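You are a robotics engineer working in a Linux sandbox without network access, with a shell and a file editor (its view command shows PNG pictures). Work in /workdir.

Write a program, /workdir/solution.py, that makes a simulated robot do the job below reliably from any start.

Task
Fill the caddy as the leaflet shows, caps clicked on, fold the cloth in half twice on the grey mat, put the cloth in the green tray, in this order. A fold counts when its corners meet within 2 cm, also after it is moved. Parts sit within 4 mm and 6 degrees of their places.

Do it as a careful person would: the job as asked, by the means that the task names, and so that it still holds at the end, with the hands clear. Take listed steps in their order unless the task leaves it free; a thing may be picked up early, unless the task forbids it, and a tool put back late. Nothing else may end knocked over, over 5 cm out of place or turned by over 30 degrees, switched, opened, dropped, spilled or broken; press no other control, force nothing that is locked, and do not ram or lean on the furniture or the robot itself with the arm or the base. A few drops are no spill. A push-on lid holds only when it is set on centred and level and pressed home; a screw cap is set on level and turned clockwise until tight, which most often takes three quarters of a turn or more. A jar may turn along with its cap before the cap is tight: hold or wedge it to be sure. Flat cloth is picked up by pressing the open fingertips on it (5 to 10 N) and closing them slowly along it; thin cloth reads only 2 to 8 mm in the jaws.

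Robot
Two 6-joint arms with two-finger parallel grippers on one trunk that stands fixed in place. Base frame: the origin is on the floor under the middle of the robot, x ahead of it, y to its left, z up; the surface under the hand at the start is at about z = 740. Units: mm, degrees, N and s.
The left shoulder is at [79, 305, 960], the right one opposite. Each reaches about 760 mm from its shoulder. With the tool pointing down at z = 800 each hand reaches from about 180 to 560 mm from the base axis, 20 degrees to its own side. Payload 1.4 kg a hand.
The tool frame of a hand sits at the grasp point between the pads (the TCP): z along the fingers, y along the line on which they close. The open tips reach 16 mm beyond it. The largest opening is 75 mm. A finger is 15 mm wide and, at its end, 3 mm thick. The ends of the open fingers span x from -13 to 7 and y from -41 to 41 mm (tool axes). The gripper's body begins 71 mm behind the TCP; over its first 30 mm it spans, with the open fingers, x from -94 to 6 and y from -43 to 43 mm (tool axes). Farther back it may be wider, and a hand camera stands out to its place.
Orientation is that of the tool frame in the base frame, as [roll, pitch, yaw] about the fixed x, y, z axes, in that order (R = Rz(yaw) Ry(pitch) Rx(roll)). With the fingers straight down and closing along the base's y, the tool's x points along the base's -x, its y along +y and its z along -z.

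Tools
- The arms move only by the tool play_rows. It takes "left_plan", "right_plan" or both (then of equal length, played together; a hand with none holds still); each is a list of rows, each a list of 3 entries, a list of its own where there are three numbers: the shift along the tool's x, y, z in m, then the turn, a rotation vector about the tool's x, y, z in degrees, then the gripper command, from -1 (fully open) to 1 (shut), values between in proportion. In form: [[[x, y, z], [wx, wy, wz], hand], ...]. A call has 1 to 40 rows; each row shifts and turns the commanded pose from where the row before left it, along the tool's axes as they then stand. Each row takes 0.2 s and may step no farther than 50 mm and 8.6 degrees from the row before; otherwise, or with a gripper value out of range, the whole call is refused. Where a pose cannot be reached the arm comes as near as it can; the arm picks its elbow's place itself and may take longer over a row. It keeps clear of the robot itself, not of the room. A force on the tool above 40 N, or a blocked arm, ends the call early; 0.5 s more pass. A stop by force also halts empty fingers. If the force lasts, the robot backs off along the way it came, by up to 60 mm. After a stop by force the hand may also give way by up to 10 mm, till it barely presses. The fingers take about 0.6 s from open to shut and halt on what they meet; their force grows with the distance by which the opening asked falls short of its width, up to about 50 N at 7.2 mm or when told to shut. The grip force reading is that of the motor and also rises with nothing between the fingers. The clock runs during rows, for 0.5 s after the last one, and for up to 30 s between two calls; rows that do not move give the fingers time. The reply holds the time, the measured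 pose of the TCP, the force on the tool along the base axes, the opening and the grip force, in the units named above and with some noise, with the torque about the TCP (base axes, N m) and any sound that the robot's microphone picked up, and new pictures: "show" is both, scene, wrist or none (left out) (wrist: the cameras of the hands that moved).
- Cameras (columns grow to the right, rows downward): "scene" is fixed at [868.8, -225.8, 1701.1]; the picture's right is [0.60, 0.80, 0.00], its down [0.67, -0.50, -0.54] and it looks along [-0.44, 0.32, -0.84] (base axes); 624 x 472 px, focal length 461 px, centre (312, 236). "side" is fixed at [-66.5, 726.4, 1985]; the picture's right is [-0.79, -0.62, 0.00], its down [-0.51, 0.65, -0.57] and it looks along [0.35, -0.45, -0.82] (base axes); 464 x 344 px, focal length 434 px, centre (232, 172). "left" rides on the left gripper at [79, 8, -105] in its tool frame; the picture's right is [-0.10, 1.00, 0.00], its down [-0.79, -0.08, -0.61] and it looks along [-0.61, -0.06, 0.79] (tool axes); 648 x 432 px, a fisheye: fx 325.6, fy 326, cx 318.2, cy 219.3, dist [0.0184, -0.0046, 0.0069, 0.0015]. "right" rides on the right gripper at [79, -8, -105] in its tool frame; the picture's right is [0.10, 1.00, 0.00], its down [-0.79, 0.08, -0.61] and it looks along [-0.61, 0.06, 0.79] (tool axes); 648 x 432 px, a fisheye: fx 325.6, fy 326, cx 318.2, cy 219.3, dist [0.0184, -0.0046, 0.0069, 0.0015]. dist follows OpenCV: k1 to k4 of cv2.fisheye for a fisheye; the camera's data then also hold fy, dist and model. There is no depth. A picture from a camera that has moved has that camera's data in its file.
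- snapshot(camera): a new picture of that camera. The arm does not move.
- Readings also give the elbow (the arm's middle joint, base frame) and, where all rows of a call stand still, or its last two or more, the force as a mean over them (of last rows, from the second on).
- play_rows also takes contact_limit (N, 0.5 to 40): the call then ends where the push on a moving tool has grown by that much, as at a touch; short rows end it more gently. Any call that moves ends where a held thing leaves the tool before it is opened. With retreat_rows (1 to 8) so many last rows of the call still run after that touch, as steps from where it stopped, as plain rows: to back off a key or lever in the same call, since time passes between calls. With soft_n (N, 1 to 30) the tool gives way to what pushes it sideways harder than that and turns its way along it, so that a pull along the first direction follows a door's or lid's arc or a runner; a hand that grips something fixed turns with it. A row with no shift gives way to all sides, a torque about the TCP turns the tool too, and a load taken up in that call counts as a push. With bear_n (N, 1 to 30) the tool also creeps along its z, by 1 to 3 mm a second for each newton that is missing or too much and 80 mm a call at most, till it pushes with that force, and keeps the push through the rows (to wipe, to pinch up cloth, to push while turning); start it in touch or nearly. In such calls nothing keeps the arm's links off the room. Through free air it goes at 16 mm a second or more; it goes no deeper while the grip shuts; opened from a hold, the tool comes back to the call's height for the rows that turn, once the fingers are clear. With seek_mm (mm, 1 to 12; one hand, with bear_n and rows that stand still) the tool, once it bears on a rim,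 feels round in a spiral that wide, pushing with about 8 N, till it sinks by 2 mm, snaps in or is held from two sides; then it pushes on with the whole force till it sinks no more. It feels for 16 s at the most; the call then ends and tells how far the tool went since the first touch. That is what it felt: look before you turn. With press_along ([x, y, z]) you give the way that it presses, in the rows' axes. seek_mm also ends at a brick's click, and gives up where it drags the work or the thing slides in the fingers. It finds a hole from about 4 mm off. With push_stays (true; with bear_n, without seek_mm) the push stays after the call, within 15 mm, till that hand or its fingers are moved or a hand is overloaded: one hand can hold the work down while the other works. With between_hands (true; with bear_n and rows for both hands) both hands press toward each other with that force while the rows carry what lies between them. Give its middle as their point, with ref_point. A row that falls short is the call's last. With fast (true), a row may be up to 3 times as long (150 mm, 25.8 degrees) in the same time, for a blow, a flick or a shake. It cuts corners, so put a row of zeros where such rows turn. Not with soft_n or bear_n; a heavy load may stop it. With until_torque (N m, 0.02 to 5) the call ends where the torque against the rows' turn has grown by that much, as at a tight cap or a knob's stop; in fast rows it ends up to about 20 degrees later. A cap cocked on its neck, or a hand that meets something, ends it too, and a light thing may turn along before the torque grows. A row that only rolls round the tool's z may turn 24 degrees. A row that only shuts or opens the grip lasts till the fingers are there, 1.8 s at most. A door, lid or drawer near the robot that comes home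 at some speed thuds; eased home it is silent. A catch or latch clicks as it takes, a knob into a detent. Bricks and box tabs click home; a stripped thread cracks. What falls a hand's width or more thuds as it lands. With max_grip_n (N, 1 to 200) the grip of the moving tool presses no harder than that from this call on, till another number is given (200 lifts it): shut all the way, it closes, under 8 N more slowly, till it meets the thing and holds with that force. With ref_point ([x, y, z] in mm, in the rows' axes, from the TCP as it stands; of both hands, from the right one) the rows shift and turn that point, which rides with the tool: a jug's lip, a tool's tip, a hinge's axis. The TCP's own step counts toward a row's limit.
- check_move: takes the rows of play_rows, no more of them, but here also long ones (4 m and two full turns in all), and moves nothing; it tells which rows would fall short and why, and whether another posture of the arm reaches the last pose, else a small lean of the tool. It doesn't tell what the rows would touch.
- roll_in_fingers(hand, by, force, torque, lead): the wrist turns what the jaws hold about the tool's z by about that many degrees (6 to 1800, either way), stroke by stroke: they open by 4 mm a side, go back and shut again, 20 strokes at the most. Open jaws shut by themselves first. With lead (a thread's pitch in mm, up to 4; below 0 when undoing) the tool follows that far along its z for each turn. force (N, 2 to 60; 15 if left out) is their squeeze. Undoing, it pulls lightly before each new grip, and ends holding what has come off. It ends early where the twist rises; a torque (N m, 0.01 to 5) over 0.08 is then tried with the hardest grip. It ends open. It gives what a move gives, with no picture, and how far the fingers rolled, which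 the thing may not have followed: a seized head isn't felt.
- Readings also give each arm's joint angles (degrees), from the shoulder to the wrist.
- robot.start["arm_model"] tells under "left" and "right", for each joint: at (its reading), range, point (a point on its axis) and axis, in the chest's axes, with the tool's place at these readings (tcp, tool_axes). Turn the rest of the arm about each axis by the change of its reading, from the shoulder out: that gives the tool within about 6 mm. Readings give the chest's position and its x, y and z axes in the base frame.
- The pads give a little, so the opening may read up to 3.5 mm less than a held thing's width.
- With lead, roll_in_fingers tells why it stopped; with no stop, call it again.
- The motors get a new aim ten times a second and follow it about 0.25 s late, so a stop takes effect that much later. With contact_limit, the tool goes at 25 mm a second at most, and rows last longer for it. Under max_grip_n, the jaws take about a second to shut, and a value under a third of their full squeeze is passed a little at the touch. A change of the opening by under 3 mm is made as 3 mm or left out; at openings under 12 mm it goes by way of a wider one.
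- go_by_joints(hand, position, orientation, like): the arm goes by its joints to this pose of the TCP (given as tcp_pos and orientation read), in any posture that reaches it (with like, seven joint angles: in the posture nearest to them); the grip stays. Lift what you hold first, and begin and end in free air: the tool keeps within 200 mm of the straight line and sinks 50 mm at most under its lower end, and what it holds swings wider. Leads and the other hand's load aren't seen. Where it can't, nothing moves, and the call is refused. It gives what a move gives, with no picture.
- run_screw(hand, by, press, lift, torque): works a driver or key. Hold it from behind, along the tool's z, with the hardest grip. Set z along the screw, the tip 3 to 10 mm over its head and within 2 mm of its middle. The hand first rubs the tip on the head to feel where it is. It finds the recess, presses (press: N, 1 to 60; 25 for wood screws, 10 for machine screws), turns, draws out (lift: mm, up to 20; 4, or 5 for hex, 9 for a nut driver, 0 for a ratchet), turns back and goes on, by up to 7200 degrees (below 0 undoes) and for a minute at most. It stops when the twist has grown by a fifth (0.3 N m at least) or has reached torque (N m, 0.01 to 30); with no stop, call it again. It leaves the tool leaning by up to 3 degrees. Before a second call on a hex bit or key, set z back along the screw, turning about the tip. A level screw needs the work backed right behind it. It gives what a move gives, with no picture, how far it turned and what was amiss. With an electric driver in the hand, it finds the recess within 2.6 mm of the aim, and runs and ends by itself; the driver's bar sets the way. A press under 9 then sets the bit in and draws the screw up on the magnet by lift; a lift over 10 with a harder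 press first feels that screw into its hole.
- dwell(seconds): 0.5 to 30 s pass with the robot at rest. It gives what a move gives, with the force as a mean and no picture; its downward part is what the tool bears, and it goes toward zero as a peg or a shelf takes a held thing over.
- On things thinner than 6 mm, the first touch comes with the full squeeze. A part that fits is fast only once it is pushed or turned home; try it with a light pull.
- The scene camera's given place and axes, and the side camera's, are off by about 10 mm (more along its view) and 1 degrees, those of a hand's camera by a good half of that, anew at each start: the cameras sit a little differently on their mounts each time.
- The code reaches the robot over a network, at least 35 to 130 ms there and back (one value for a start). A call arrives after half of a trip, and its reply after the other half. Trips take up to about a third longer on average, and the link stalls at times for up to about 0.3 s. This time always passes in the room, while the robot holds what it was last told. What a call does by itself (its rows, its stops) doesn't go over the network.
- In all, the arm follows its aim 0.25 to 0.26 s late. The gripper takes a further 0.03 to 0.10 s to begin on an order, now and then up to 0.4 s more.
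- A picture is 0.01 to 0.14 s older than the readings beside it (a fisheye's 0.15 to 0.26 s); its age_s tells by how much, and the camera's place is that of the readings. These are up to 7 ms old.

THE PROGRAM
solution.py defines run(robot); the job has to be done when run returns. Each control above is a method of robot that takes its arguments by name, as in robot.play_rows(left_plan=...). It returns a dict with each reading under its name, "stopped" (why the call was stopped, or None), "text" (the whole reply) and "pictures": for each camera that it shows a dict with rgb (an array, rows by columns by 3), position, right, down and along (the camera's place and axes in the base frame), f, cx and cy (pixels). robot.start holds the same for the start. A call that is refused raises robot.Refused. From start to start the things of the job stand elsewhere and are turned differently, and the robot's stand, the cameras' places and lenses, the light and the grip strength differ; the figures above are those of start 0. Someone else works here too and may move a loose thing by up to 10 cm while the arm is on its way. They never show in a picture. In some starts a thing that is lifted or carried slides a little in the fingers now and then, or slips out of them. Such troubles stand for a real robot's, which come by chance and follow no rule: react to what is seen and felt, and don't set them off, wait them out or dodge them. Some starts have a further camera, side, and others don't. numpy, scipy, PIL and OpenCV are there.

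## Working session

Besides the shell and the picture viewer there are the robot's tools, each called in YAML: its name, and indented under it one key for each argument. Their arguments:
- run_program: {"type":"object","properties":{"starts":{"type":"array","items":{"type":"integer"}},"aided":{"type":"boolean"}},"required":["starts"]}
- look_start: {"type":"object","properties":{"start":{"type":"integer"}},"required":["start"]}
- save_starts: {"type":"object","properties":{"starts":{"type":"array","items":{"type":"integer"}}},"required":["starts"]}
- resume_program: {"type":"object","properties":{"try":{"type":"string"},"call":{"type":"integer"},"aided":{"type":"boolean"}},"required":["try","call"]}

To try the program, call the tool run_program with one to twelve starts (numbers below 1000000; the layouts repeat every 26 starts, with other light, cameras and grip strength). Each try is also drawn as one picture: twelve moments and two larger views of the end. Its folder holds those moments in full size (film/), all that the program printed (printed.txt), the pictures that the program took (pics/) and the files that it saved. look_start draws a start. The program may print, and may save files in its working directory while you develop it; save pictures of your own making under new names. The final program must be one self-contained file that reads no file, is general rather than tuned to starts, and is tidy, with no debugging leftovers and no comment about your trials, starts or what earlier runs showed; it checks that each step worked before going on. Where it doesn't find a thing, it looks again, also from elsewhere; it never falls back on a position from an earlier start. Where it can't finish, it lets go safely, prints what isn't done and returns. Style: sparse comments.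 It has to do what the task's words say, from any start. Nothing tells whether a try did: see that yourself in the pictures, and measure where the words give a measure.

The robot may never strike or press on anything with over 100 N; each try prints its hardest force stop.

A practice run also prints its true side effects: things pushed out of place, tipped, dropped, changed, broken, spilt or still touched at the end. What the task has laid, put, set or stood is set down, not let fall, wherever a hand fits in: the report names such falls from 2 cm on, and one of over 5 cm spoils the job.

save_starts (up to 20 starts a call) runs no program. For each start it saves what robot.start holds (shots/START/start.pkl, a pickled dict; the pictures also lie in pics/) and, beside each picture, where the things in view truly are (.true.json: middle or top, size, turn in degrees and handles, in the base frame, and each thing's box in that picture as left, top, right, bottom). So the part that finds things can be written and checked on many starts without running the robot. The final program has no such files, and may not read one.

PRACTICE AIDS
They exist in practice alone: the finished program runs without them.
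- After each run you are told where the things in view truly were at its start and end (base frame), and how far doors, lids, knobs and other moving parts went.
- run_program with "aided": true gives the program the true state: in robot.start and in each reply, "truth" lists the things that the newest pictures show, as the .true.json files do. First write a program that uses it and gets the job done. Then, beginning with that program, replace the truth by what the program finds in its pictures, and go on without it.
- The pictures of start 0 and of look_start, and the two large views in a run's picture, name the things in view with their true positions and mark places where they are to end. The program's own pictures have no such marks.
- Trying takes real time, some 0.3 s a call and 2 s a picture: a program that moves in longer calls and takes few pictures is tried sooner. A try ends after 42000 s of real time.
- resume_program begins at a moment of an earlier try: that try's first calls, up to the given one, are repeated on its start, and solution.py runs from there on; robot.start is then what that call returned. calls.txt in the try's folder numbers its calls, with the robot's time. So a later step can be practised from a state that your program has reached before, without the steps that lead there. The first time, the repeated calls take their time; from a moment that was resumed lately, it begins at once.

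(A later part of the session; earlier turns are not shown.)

View /workdir/tmp/a.png

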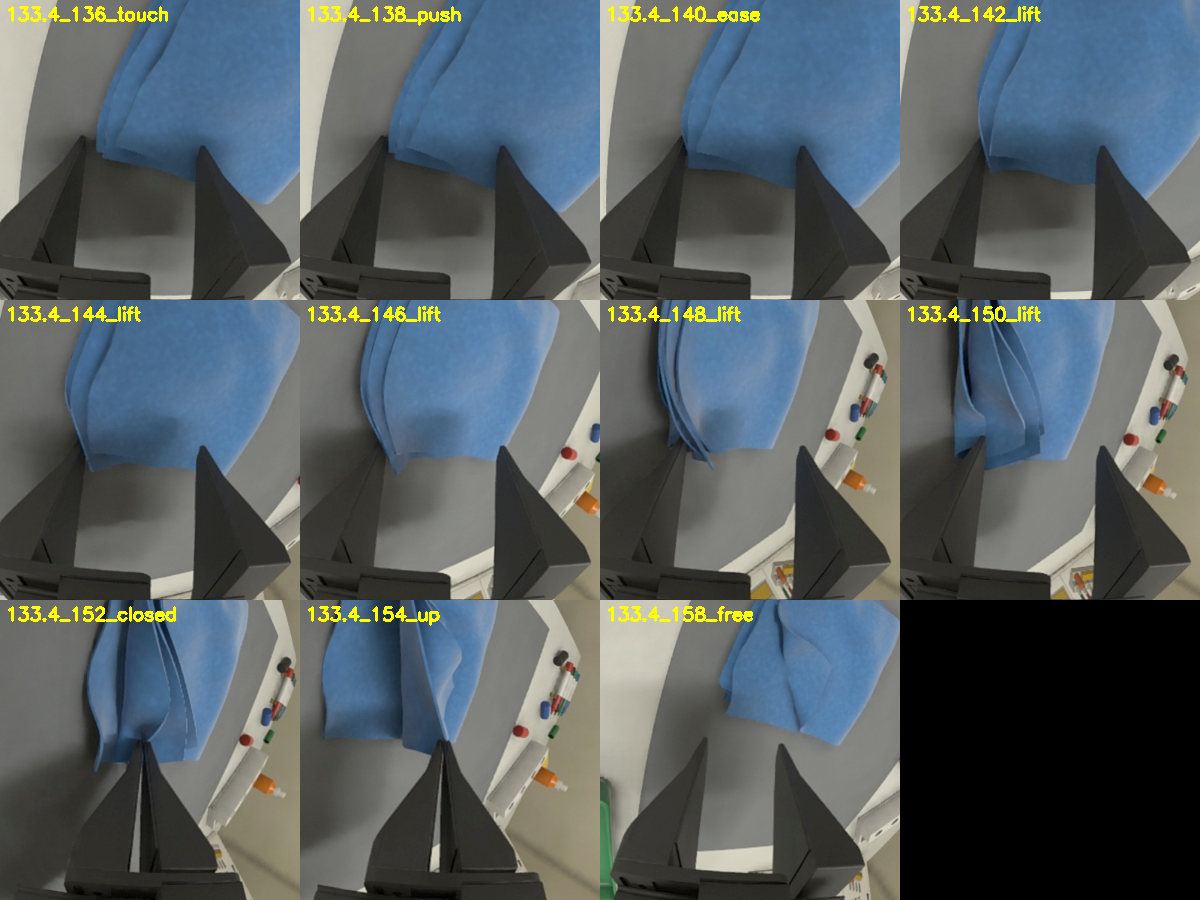

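```bash
cd /workdir && ls && wc -l src/*.py
```

```text
build.py
cal5.py
camlib.py
cm.sh
cs.sh
ctl.py
ctl2.py
ctl3.py
cv.sh
cx.py
cy.sh
cz.sh
dev
ed.py
exp1.py
exp2.py
exp3.py
fit1.py
fit2.py
layouts.py
lib.py
mock.py
mont.py
off.py
ortho.py
pics
reach.sh
rs.sh
runs
sfm.py
shots
show.py
sm.sh
solution.py
src
start0
t1.py
t10.py
t11.py
t12.py
t13.py
t14.py
t15.py
t16.py
t17.py
t2.py
t20.py
t21.py
t22.py
t23.py
t24.py
t25.py
t26.py
t27.py
t28.py
t3.py
t30.py
t31.py
t32.py
t33.py
t34.py
t4.py
t40.py
t5.py
t6.py
t7.py
t8.py
t9.py
tmp
tp.py
tp2.py
tp3.py
tp4.py
tp5.py
tp6.py
tr.py
tt.py
tz.py
var.sh
   116 src/a_kin.py
   109 src/b_shapes.py
   130 src/c_arm.py
   178 src/d_view.py
   155 src/e_calib.py
   239 src/f_things.py
   142 src/g_motion.py
   105 src/h_survey.py
   192 src/i_plan.py
   291 src/j_hands.py
   150 src/k_caddy.py
   157 src/l_pinch.py
   239 src/m_cloth.py
    39 src/n_run.py
  2242 total
```

```bash
cd /workdir && cat src/l_pinch.py src/n_run.py
```

```text
TIP = np.array([.75, 0, 16])
LEANS = range(-30, 61, 3)
HELD = .7
THICK = {1: 1.5, 2: 2.2, 4: 3.3}
PRESS = {1: (2, 8), 2: (1.5, 3.5), 4: (3.5, 10)}


def fingertip(R):
    """The lowest point of the shut fingers, in the tool's axes."""
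    return TIP + np.multiply.outer(np.clip(R[..., 2, 0] / .1, -1, 1), [-6.25, 0, 0])


def slant(tool):
    return float(np.degrees(np.arccos(-tool.R[2, 2])))


def level(spot, z=MAT):
    return np.r_[spot[:2], z]


def cloth_corner(views, rough, one, other, z, radius=40.):
    """Where the cloth's edges that face the two directions meet near a spot; None if that is out of sight."""
    grid = Map(rough[0] - 2 * radius, rough[0] + 2 * radius, rough[1] - 2 * radius, rough[1] + 2 * radius, 1.)
    layers = tint(grid.layers(views, z), 'cloth')
    blue = cv2.morphologyEx(np.uint8(cv2.GaussianBlur(np.float32(consensus(layers)), (0, 0), .8) > .5), cv2.MORPH_OPEN, np.ones((3, 3), np.uint8))
    _, labels, stats, _ = cv2.connectedComponentsWithStats(blue)
    if stats[1:, 4].max(initial=0) < 500:
        return None
    points = grid.spots(z)[labels == 1 + stats[1:, 4].argmax()]
    tip = points[(points @ (one + other)).argmax()]
    near = points[norm(points - tip) < 20] - tip
    corner = tip + one * np.percentile(near @ one, 99.5) + other * np.percentile(near @ other, 99.5)
    unseen = np.isnan(layers).all(0)[norm(grid.xy - corner[:2]) < 5]
    return None if unseen.any() or norm((corner - rough)[:2]) > radius else level(corner)


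def blueness(view, spots):
    """The share of the spots in sight that have the cloth's colour."""
    seen = view.sees(spots)
    return float(np.sum(tint(sample(view.colour, view.pixels(spots)), 'cloth') * seen) / max(seen.sum(), 1))


class Pincher(Filler):
    """Picks up, carries and smooths cloth."""

    def tip(self, arm):
        return (arm.tool() * Pose(TIP)).p

    def ground(self, spot):
        return MAT if np.abs(self.mat.inv().carry(spot[None])[0, :2]).max() < MAT_HALF + 4 else TABLE

    def posture(self, arm, spot, way, facing, leans=LEANS, pitch=0., width=40., also=(), twists=(0,), apart=True, skip=()):
        """A pose that brings the fingertips to a spot, closing along the way, tilted and twisted as little as reach and room allow.

        The same axes must also serve at the given shifts from the spot."""
        leaned, pitched, twisted = np.array(list(product(leans, range(-39, 64, 3), twists)), float).T
        R = turn(np.outer(twisted, UP)) @ turn(np.outer(-leaned, np.cross(UP, way))) @ aim(bearing(way) + 90 * facing, pitched)
        tools = Pose(spot - R @ TIP + 6.25 * np.abs(R[:, 2, :1]) * UP, R)
        cost = leaned ** 2 + .4 * (pitched - pitch) ** 2 + .5 * twisted ** 2 + (twisted / 6.5) ** 4
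        joints = [arm.joints(tools.shifted(shift)) for shift in [0 * UP, *also]]
        good = np.nonzero(np.all([slack(q) >= 4 for q in joints], 0))[0]
        good = good[np.argsort(cost[good])][:800]
        for q in joints * bool(len(good)):
            balls = arm.balls(q[good], width)
            height = np.where(balls[..., 3] > 0, balls[..., 2] - balls[..., 3] - MAT - 15, np.inf).min(-1)
            room = np.minimum(gap(self.obstacles(arm, skip)[1:], balls, 15), height + 5)
            if apart:
                room = np.minimum(room, gap(self.other(arm).solids(), balls, 55) - 40)
            cost[good] += np.where(room > 4, 3 * (15 - room) ** 2, np.inf)
        if np.isinf(cost[good].min(initial=np.inf)):
            raise Stuck('the cloth is out of reach')
        return tools[good[cost[good].argmin()]]

    def carry(self, vias, step=15., width=None, free=True):
        """Takes each arm straight from pose to pose, all in step, while the fingers may open to a width."""
        paths, last = {arm: [] for arm in vias}, {arm: arm.tool() for arm in vias}
        for goals in zip(*vias.values()):
            n = int(max(max(norm(goal.p - last[arm].p) / step, norm(turn_of(last[arm].R.T @ goal.R)) / 5) for arm, goal in zip(vias, goals))) + 1
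            for arm, goal in zip(vias, goals):
                path = arm.joints(last[arm].toward(goal, np.arange(n + 1) / n))
                paths[arm] += list((path if slack(path).min() > -3 else np.linspace(path[0], path[-1], n + 1))[1:])
                last[arm] = goal
        if width is None:
            self.follow({arm: np.array(path) for arm, path in paths.items()}, free)
        else:
            self.play({arm: arm.orders(path) for arm, path in paths.items()}, [arm.grip] + [jaw(opening) for opening in np.linspace(13, width, len(paths[arm]) - 1)])

    def touch(self, arm, tool, force, point=None):
        """Lowers the fingertips to a pose and presses with them."""
        point = fingertip(tool.R) if point is None else point
        self.glide(arm, tool.shifted(12 * UP))
        self.settle(arm, tool.p + tool.R @ point + 10 * UP, point, 1.2)
        self.nudge(arm, -11 * UP, point, free=False)
        self.play({arm: np.linspace(arm.order, self.bearing_on(arm, force, point), 4)[1:]})

    def sideways(self, arm, shift):
        """The change of the motor orders that shifts the fingertips a little."""
        return np.r_[np.linalg.solve(arm.levers(fingertip(arm.tool().R))[:, :3], shift), 0, 0, 0]

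    def astride(self, arm, edge, way, facing, depth, layers, out=6.):
        """The pose with one fingertip so far outside an edge, and the other so deep on the cloth."""
        outer, inner = self.ground(edge - out * way), self.ground(edge + depth * way) + THICK[layers]
        spot = level(edge + way * (depth - out) / 2, (outer + inner) / 2)
        return self.posture(arm, spot, way, facing, [np.degrees((inner - outer) / (depth + out))], width=depth + out, also=[40 * UP, way * (depth + out) / 2])

    def rise(self, arm, height=35.):
        goal = self.tip(arm) + height * UP
        for _ in range(3):
            with suppress(Slipped):
                return self.nudge(arm, goal - self.tip(arm), TIP, 3)

    def hover(self, arm, tool, width):
        self.grip([arm], width, 4, max_grip_n=200)
        self.travel(arm, arm.joints(tool.shifted(40 * UP)))

    def pat(self, arm, spot, force=3.5):
        tool = self.posture(arm, spot, np.cross(unit(level(spot - SHOULDER[arm.side], 0)), UP), 1, range(-30, 31, 6), width=0,
                            also=[40 * UP], twists=range(-90, 91, 30))
        self.hover(arm, tool, 0)
        self.touch(arm, tool, -force * UP)
        self.relax(arm)
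        self.rise(arm)

    def scoop(self, arm, tool, way, layers):
        """The inner finger holds the cloth down while the outer one sweeps the edge up against it; tells whether that caught it.

        The hand's lean keeps the outer finger on the ground, also up the mat's edge."""
        self.touch(arm, tool, PRESS[layers] @ np.array([way, -UP]))
        self.fingers(arm, way)  # dev
        widths, tool = np.r_[np.linspace(arm.opening, 13, int(arm.opening / 5)), 0, 0, 0], arm.tool()
        pin = self.tip(arm) + way * arm.opening / 2
        drops = [self.ground(pin) + THICK[layers] - self.ground(pin - (width - 6 * (width < widths[0])) * way) for width in widths]
        leans = np.degrees(drops / np.maximum(widths, 16) - drops[0] / widths[0]).clip(max=90 * (layers > 1))
        tools = Pose(pin - np.outer(widths / 2, way), turn(np.outer(leans, np.cross(way, UP))) @ tool.R) * Pose(-TIP)
        changes = arm.joints(tools) - arm.joints(tool)
        if not np.isfinite(changes).all():
            changes = np.outer((widths[0] - widths) / 2, self.sideways(arm, way))
        with suppress(Slipped):
            self.play({arm: arm.order + changes[1:]}, [arm.grip] + [jaw(width) for width in widths[1:-1]])
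        self.fingers(arm, way)  # dev
        arm.grasp = self.tip(arm)
        with suppress(Slipped):
            self.relax(arm)
        return arm.opening > HELD

    def straddle(self, arm, tool):
        """Both fingers slide over the ground and gather what lies between them; tells whether they hold it."""
        self.touch(arm, tool, -7 * UP)
        self.play({arm: np.linspace(arm.order, self.bearing_on(arm, -K('f4', 3.5) * UP, fingertip(tool.R)), 3)[1:]})
        self.fingers(arm, tool.R[:, 1])  # dev
        widths = np.r_[np.linspace(arm.opening, 13, int(arm.opening / 6))[1:], 0, 0]
        with suppress(Slipped):
            self.play({arm: [arm.order] * len(widths)}, [jaw(width) for width in widths])
        self.fingers(arm, tool.R[:, 1])  # dev
        with suppress(Slipped):
            self.relax(arm)
        return HELD < arm.opening < 9
class Job(Folder):
    def survey(self):
        self.calibrate()
        self.furnish()

    def clear_off(self):
        for arm in self.arms:
            with suppress(Stuck):
                self.park(arm)
        self.park(self.left)

    def give_up(self):
        """Sets down whatever the hands hold, and takes them away."""
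        self.rescue()
        arms = [arm for arm in self.arms if not arm.held and HELD < arm.opening < 9]
        with suppress(Stuck):
            if arms:
                self.carry({arm: [arm.tool().shifted((MAT + 35 - self.tip(arm)[2]) * UP)] for arm in arms})
        for arm in arms:
            with suppress(Stuck):
                self.grip([arm], 40, 4)
                self.rise(arm)
        with suppress(Stuck):
            self.clear_off()


def run(robot):
    job = Job(robot)
    steps = {'finding the things': job.survey, 'filling the caddy': job.fill, 'the first fold': job.fold_once,
             'the second fold': job.fold_again, 'putting the cloth into the tray': job.stow}
    for k, step in enumerate(steps.values()):
        try:
            step()
            job.clear_off()
        except Stuck as trouble:
            job.give_up()
            print(f'Stopped, as {trouble}. Not done: ' + ', '.join(list(steps)[k:]))
            return
    print('Done')
```

```bash
cd /workdir && cat src/m_cloth.py
```

```text
SIDE = 308.
HAND = {'left': 1, 'right': -1}
PEEL = [(-178, 80, 50, 40), (-130, 98, 52, 5), (-66, 68, 46, -35), (-20, 20, 26, -45)]
DRAPE = [(170, 245), (170, 200), (130, 160), (80, 105), (35, 45), (15, 22)]


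class Folder(Pincher):
    """Folds the cloth and puts it into the tray."""

    def near_corners(self):
        """The left and the right corner of the edge that faces the robot."""
        views, (x, y, _) = [], self.mat.p
        for arm in self.arms * 3:
            views += self.tour(arm, self.on_mat(-80, 60 * HAND[arm.side]), 4)
            with suppress(Stuck):
                outline, cut = cloth_outline(views, Map(x - 260, x + 300, y - 320, y + 320, 2), MAT + 2)
                corners = corners_of(outline)
                left, right = map(level, np.roll(corners, -np.argmax(corners @ [-1, 1]), 0)[:2])
                if not cut.any() and abs(norm(left - right) - SIDE) < 25:
                    self.park(arm)
                    return {self.left: left, self.right: right}
        raise Stuck('the cloth was not found lying open')

    def holding(self, arm, spot, way, pitch=0., also=()):
        """The pose that brings the held cloth to a spot."""
        return self.posture(arm, spot, way, arm.facing, range(-60, 61, 3), pitch, 10, also, range(-40, 41, 10), apart=False)

    def pick(self, arm, corner, edges, depth, layers, facings):
        """Looks at a corner, whose edges face two ways, and scoops it up; returns its place and whether it is held."""
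        def place():
            options = []
            for twist, facing in product(range(-40, 41, 8), facings):
                with suppress(Stuck):
                    way = rot(2, twist) @ -unit(sum(edges))
                    tool = self.astride(arm, corner, way, facing, depth, layers)
                    options.append((slant(tool) ** 2 + .7 * (layers * twist) ** 2 + 500 * (facing != facings[0]), facing, tool, way))
            if not options:
                raise Stuck('the cloth is out of reach')
            _, arm.facing, tool, way = min(options, key=lambda option: option[0])
            return tool, way

        for aside in (0, 30, 0, -30, 0):
            tool = place()[0]
            with suppress(Stuck):
                self.hover(arm, tool.shifted(abs(aside) * UP - aside * level(tool.R[:, 0], 0)), depth + 6)
            view = self.look(arm)
            seen = cloth_corner([view], corner, *edges, self.ground(corner) + 2 * layers - 1, 60)
            self.tell('end ' + arm.side, seen, view)  # dev
            if seen is not None:
                miss = seen - corner
                corner = seen if layers == 1 else corner + miss * min(.4, 4 / max(norm(miss), 1))
                if not aside and (layers > 1 or norm(miss) < 15):
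                    break
        facings = [arm.facing]
        tool, way = place()
        return corner, way, self.scoop(arm, tool, way, layers)

    def unroll(self, hinges, depth, layers, iron=3):
        """Sets the held pleats down, each at a spot and facing a way; the front finger lets go, and the rear one combs and presses them flat."""
        low, wide, comb = 5 + 2 * layers, min(depth + 8, 44 if layers < 4 else 30), depth - K('comb', 12)
        tools = {arm: self.holding(arm, spot + low * UP, way, also=[(comb + wide / 2) * way]) for arm, (spot, way) in hinges.items()}

        def poses(*vias):
            return {arm: [tools[arm].shifted(on * way + up * UP + np.copysign(wide / 2, tools[arm].R[:, 1] @ way) * tools[arm].R[:, 1]) for on, up in vias]
                    for arm, (_, way) in hinges.items()}

        self.carry({arm: [tool] for arm, tool in tools.items()}, free=False)
        for arm, tool in tools.items():
            self.settle(arm, (tool * Pose(TIP)).p, TIP, 1.5, 2)
        self.tell('laid%.0f' % slant(tool))  # dev
        self.carry(poses((0, 0)), 6, wide)
        self.carry(poses((comb, 1)), 6)
        self.tell('combed', None, self.look(arm))  # dev
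        if iron:
            self.carry(poses((comb, 1 - low)), 4, free=False)
            self.play({arm: np.linspace(arm.order, self.bearing_on(arm, -iron * UP, TIP), 4)[1:] for arm in hinges})
        self.carry(poses((comb, 12), (comb, 38)), 12, free=False)

    def take_corners(self, corners):
        """Each hand takes a near corner and they pull the edge between them taut."""
        axes = rot(2, bearing(corners[self.left] - corners[self.right]) - 90)
        (ahead, left, _), insets = axes.T, {}
        for more in (0, 4, 12, 12, 24):
            for arm in [arm for arm in self.arms if arm not in insets]:
                hand = HAND[arm.side]
                corners[arm], _, held = self.pick(arm, corners[arm], (-ahead, hand * left), K('h', 30) - 2 * hand + more, 1, (-hand, hand))
                if held:
                    insets[arm] = level(arm.grasp - corners[arm], 0) @ axes
                else:
                    self.rise(arm)
            if len(insets) == 2:
                down = {arm: arm.tool() for arm in self.arms}
                with suppress(Slipped):
                    self.carry({arm: [down[arm].shifted(30 * UP + HAND[arm.side] * left * shift) for shift in (0, 12)] for arm in self.arms}, free=False)
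                log('   insets', *[v[:2].round() for v in insets.values()], 'span %.0f' % ((self.tip(self.left) - self.tip(self.right)) @ left))  # dev
                insets = {arm: inset for arm, inset in insets.items() if arm.opening > HELD}
                if len(insets) == 2:
                    self.insets, self.span = insets, norm(self.tip(self.left) - self.tip(self.right))
                    return
                self.carry({arm: [down[arm].shifted((3 if arm in insets else 30) * UP)] for arm in self.arms})
        raise Stuck('a corner of the cloth could not be picked up')

    def site(self):
        """Where the cloth's far edge is to lie, and the arm that then best reaches both its ends."""
        options = []
        for arm, x, y in product(self.arms, (20, 0, -20), (-8, 7, 22)):
            edge = self.mat * flat(x, y, 0)
            left, right = edge.carry(np.array([[0, SIDE / 2, 0], [0, -SIDE / 2, 0]]))
            tilt = lambda arm, spot, yaw, facing, *leans: slant(self.posture(arm, spot, edge.R @ heading(yaw), facing, *leans, width=60, twists=(-15, 0, 15)))
            with suppress(Stuck):
                tilts = np.array([tilt(self.left, left + 20 * heading(60), 45, -1), 1.4 * tilt(arm, left, -135, 1, [0]), tilt(arm, right, -45, 1), 2 * max(440 - edge.p[0], 0)])
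                options.append((tilts @ tilts + .3 * ((x - 10) ** 2 + (y - 7) ** 2), edge, arm))
        return min(options, key=lambda option: option[0], default=(0, self.mat, self.left))[1:]

    def far_corners(self, corners, radius):
        left = unit(corners[self.left] - corners[self.right])
        for arm in self.arms:
            view = self.look(arm)
            seen = cloth_corner([view], corners[arm], np.cross(left, UP), HAND[arm.side] * left, MAT + 1, radius)
            self.tell('far ' + arm.side, seen, view)  # dev
            corners[arm] = corners[arm] if seen is None else seen
        log('  at', *(self.mat.inv().carry(np.array(list(corners.values())))[:, :2].round()))  # dev
        return Pose(sum(corners.values()) / 2, rot(2, bearing(corners[self.left] - corners[self.right]) - 90))

    def stretched(self, edge, back, up, yaw):
        """Where each hand holds its corner, and the way it faces, so far back and up from where the held edge is to lie."""
        return {arm: ((edge * Pose([-back - self.insets[arm][0], HAND[arm.side] * self.span / 2 - K('bias', 3), up])).p,
                      edge.R @ heading(HAND[arm.side] * yaw)) for arm in self.arms}

    def spread(self, edge, *vias):
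        self.carry({arm: [self.holding(arm, *self.stretched(edge, *via)[arm]) for via in vias] for arm in self.arms}, 12, free=False)

    def fold_once(self):
        """Both hands take the near corners, draw the cloth to the near part of the mat and lay them on the far ones."""
        self.fixtures[0] = box(-2000, 2000, -2000, 2000, 0, TABLE + 22)
        goal, self.peeler = self.site()
        log('   site', (self.mat.inv() * goal).p[:2], self.peeler.side)  # dev
        self.take_corners(self.near_corners())
        goal = goal * flat(-5, 6, 0, 5)
        corners = {arm: (goal * Pose([20, HAND[arm.side] * SIDE / 2, 0])).p for arm in self.arms}
        self.spread(goal, (50, 235, 0))
        miss = (goal.inv() * self.far_corners(corners, 70)).p
        self.spread(goal * flat(-np.clip(miss[0], 10, 70), -np.clip(miss[1], -30, 30), 0), (50, 235, 0), (105, 165, 0))
        self.spread(self.far_corners(corners, 70), (135, 130, 10), (65, 62, 32))
        edge = self.far_corners(corners, 40)
        self.spread(edge, (20, 22, 45))
        self.unroll(self.stretched(edge, K('short', 4), 0, 45), max(map(norm, self.insets.values())), 1)
        for arm in self.arms:
            view = self.look(arm)
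            seen = cloth_corner([view], corners[arm], edge.R[:, 0], HAND[arm.side] * edge.R[:, 1], MAT + 3, 60)
            self.tell('opened', None, view); log('    over', seen if seen is None else (seen - corners[arm]).round()[:2])  # dev
        self.ends = corners

    def fold_again(self):
        """One hand peels the left end over: first toward the crease, which flips the end, then out to the right corners."""
        arm, corner, target = self.peeler, self.ends[self.left], self.ends[self.right]
        across = unit(target - corner)
        ahead = np.cross(UP, across)
        self.park(self.other(arm))
        for depth in K('deep', (35, 46, 48)):
            corner, way, held = self.pick(arm, corner, (ahead, -across), depth, 2, [1])
            down = arm.tool()
            self.carry({arm: [down.shifted(22 * UP + 5 * way), self.holding(arm, level(arm.grasp + 42 * way, MAT + 38), way)]}, 12)
            view = self.look(arm)
            self.tell('raised', None, view)  # dev
            if held and not self.left_behind(view, corner + 25 * way, way):
                break
            self.carry({arm: [down.shifted(22 * UP + 5 * way), down.shifted(2 * UP)]}, 8, free=False)
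            self.carry({arm: [down.shifted(4 * UP - way * depth / 2)]}, 5, depth)
            self.rise(arm)
        else:
            raise Stuck('the two left corners could not be picked up')
        inset = level(arm.grasp - corner, 0)
        hinge = target + (inset @ ahead + K('hx', -1)) * ahead - (inset @ across - K('hy', 2)) * across
        log('   inset %.0f %.0f' % (inset @ ahead, inset @ across))  # dev
        self.carry({arm: [self.holding(arm, hinge + on * across - back * ahead + up * UP, rot(2, -yaw) @ across) for on, back, up, yaw in K('peel', PEEL)]}, K('step', 12))
        self.unroll({arm: (hinge, unit(across + ahead))}, norm(inset), 2)
        self.stack = target, (ahead, across)

    def left_behind(self, view, corner, inward):
        """Tells whether a picture still shows cloth where a corner lay."""
        spots = corner + np.concatenate([depth * rot(2, np.arange(-30, 31, 10)) @ unit(inward) for depth in (12, 15, 18)])
        log('   blue %.2f' % blueness(view, spots), view.sees(spots).sum())  # dev
        return blueness(view, spots) > .5

    def shift_tray(self, goal):
        """The right hand slides the tray by its near wall."""
        arm = self.right
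        for _ in range(3):
            self.park(self.left)
            inward = rot(2, (bearing(self.tray.pose.R[:, 0]) + 45) % 90 - 45)[:, 0]
            spot, shift = level(self.tray.pose.p - 99.5 * inward, TABLE + 14), level(goal - self.tray.pose.p, 0)
            if norm(shift) < 20:
                return
            tool = self.posture(arm, spot, inward, 1, also=[40 * UP, shift, shift + 40 * UP], twists=(0, 180), width=30, skip=[self.tray])
            self.grip([arm], 30, 4)
            self.travel(arm, arm.joints(tool * Pose(-35 * UP)))
            self.settle(arm, spot - 30 * tool.R[:, 2], TIP, 2)
            self.glide(arm, tool, 10)
            self.grip([arm], 0, 6, max_grip_n=10)
            log('   tray tilt %.0f' % slant(tool), self.tip(arm) - spot, arm.opening)  # dev
            with suppress(Slipped):
                self.glide(arm, tool.shifted(shift), 8, False)
            self.tray.pose = self.tray.pose.shifted(level(self.tip(arm) - spot, 0))
            self.grip([arm], 30, 4)
            self.glide(arm, arm.tool() * Pose(-40 * UP))
            self.find(self.tray)
        raise Stuck('the tray could not be slid along')

    def draping(self):
        """The place in the tray for the held corners, the way they point there, and the poses that lead to it."""
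        way = rot(2, bearing(self.tray.pose.R[:, 0]) % 90 + 45) @ heading(90 * (bearing(self.tray.pose.R[:, 0]) % 90 < 45))
        spot = level(self.tray.pose.p + (108 - K('deepest', 58)) * way, TABLE + 4)
        return spot, way, [self.holding(self.right, spot - back * way + up * UP, way) for back, up in K('drape', DRAPE)]

    def stow(self):
        """The right hand lifts the pack by its four corners and lays it into the tray, which it first draws within reach."""
        arm, (corner, edges) = self.right, self.stack
        self.find(self.tray)
        home = self.tray.pose.p
        excess = norm((home - SHOULDER['right'])[:2]) - 540
        if excess > 80:
            self.shift_tray(home + [-excess, np.clip(self.on_mat(0, -325)[1] - home[1], -15, 15), 0])
        self.park(self.left)
        corner, way, held = self.pick(arm, corner, edges, K('deepest', 58), 4, [-1])
        self.tell('scooped', None, self.look(arm))  # dev
        self.carry({arm: [arm.tool().shifted(22 * UP + 5 * way), self.holding(arm, level(arm.grasp + 15 * way, MAT + 50), way)]}, 12)
        self.tell('lifted', None, self.look(arm))  # dev
        if self.corners()[:, 2].min() < MAT + 25: raise Stuck('missed')  # dev
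        self.carry({arm: [self.holding(arm, level(arm.grasp + on * way, MAT + up), way) for on, up in ((35, 125), (90, 210), (90, 245))]})
        spot, onward, poses = self.draping()
        self.carry({arm: poses[:1]})
        self.tell('hung'); self.shot('hung')  # dev
        self.carry({arm: poses[1:]}, 12)
        self.turned = np.array([onward, np.cross(onward, UP), -UP]).T @ np.array([-way, np.cross(way, UP), UP])  # dev
        self.unroll({arm: (spot, onward)}, K('deepest', 58), 4, K('iron4', 0))
        self.tell('patted', None, self.look(arm))  # dev
        if excess > 80:
            self.shift_tray(home)
```

```bash
cd /workdir && cat build.py && sed -n '/def shift_tray/,$p' dev/old9_cloth.txt | sed -n '24,200p' && cat var.sh cy.sh
```

```text
import sys,glob
parts=[open(f).read().strip('\n') for f in sorted(glob.glob('/workdir/src/[a-z]_*.py'))]
def join(parts): return '\n\n\n'.join(parts)+'\n'
open('/workdir/lib.py','w').write(join(parts+[open('/workdir/dev/rec.py').read()]))
if len(sys.argv)>1 and sys.argv[1]=='final': open('/workdir/solution.py','w').write(''.join(l for l in join(parts).splitlines(True) if not l.rstrip().endswith('# dev')))
elif len(sys.argv)>1: open('/workdir/solution.py','w').write(join(parts+[open('/workdir/dev/'+f+'.py').read() for f in ['rec']+sys.argv[1:]]))

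    def trailing(self, spot, way, vias):
        """Poses, so far back and up from a spot, in which the right hand holds the corners along the slope of the pack behind them."""
        return [self.holding(self.right, spot - back * way + up * UP, np.cross(UP, way), pitch=min(10 + up / 3, 60)) for back, up in vias]

    def draping(self):
        """The way to the better of the tray's far corners, and the poses that lead there."""
        options = []
        for way in turn(np.outer([45, 135, 225, 315], UP)) @ self.tray.pose.R[:, 0]:
            with suppress(Stuck):
                poses = self.trailing(level(self.tray.pose.p + K('corner', 92) * way, TABLE + 4), way, K('drape', DRAPE))
                options.append((slant(poses[-1]) - 60 * way @ unit(self.tray.pose.p - SHOULDER['right']), way, poses))
        if not options:
            raise Stuck('the tray is out of reach')
        return min(options, key=lambda option: option[0])[1:]

    def stow(self):
        """The right hand lifts the pack by its four corners and trails it into the tray, which it first draws within reach."""
        arm, (corner, edges) = self.right, self.stack
        out = unit(sum(edges))
        self.find(self.tray)
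        home = self.tray.pose.p
        excess = norm((home - SHOULDER['right'])[:2]) - 510
        if excess > 75:
            self.shift_tray(home + [-excess, np.clip(self.on_mat(0, -325)[1] - home[1], -15, 15), 0])
        self.park(self.left)
        arm.facing = -1
        way, poses = self.draping()
        log('   drape way %.0f' % bearing(way), 'tilt %.0f' % slant(poses[-1]))  # dev
        grip = lambda spot: self.posture(arm, level(spot), np.cross(UP, out), -1, [0], 8, OPEN, [40 * UP], (0, -8, 8, -16, 16))
        for _ in range(3):
            self.hover(arm, grip(corner - 20 * out), OPEN)
            view = self.look(arm)
            outmost = cloth_corner([view], corner, *edges, MAT + 4)
            self.tell('stack', None, view); log('    union', outmost if outmost is None else (outmost - corner).round()[:2])  # dev
            outmost = corner if outmost is None else outmost
            if self.straddle(arm, grip(outmost - np.clip((outmost - corner) @ out + K('deepest', 19), 21, 29) * out)):
                break
            self.carry({arm: [arm.tool()] * 4}, 5, 45)
            self.rise(arm)
            self.pat(arm, corner - 20 * out + 5 * UP)
        else:
            raise Stuck('the four corners could not be picked up')
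        self.rise(arm, 38)
        self.tell('lifted', None, self.look(arm))  # dev
        if self.corners()[:, 2].min() < MAT + 12: raise Stuck('missed')  # dev
        self.carry({arm: self.trailing(level(self.tip(arm)), out, [(30, 125), (90, 210), (110, 250)])})
        self.carry({arm: poses[:1]})
        self.carry({arm: poses[1:]}, 12)
        self.turned = rot(2, bearing(way) - bearing(out))  # dev
        self.tell('down')  # dev
        self.carry({arm: [arm.tool()] * 4}, 5, K('wide4', 28))
        spot = level(self.tip(arm), TABLE + 4)
        self.carry({arm: self.trailing(spot, way, [(0, 22), (0, 57)])})
        self.tell('freed', None, self.look(arm))  # dev
        for back in K('pats', (6,)):
            self.pat(arm, spot - back * way + 6 * UP)
        self.tell('patted', None, self.look(arm))  # dev
        if excess > 75:
            self.shift_tray(home)
#!/bin/bash
# var.sh FROM 'variants' builds...
echo "$1" > tmp/from; echo "$2" > tmp/variants; rm -rf tmp/lock; mkdir tmp/lock; shift 2; python3 build.py "$@"
#!/bin/bash
# cy.sh RUN : one or two lines per start
python3 - $1 <<'PY'
import sys,glob,re
for d in sorted(glob.glob(f'runs/{sys.argv[1]}_start*'),key=lambda d:int(d.split('start')[1].split('_')[0])):
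    out=d.split('start')[1]+':'
    for l in open(d+'/out.txt',errors='ignore').read().split('\n'):
        l=re.sub(r' +',' ',l).strip();l=re.sub(r'([\[,|]) ',r'\1',l);w=l.split(' ')[0]
        if w=='VARIANT' and '{}' not in l: out+=' '+re.sub(r"[' :{}]",'',l[8:])
        if w=='pinch': m=re.match(r'pinch (.)\w+ tilt (\S+) .* opening (\S+)',l);out+=' %s%s/%s'%m.groups()
        if w in('FOLD_ONCE','FOLD_AGAIN','STOW'):
            p=l.split('|');out+=' '+{'FOLD_ONCE':'F1','FOLD_AGAIN':'F2'}.get(w,w)+' '+'|'.join(p[1:-1])
        if w in('FOLD_AGAIN','lifted','down','freed','apart','STOW') and 'SPREAD' in l:
            m=re.search(r'SPREAD (\d+) xy (\d+) top (\S+)',l);out+=' %s%s'%(w[0] if w.islower() else 'S',m[1])+('' if w.islower() else ' t'+m[3])
        if w in('STUCK','Traceback'): out+=' '+l[:50]
    print(out)
PY
```

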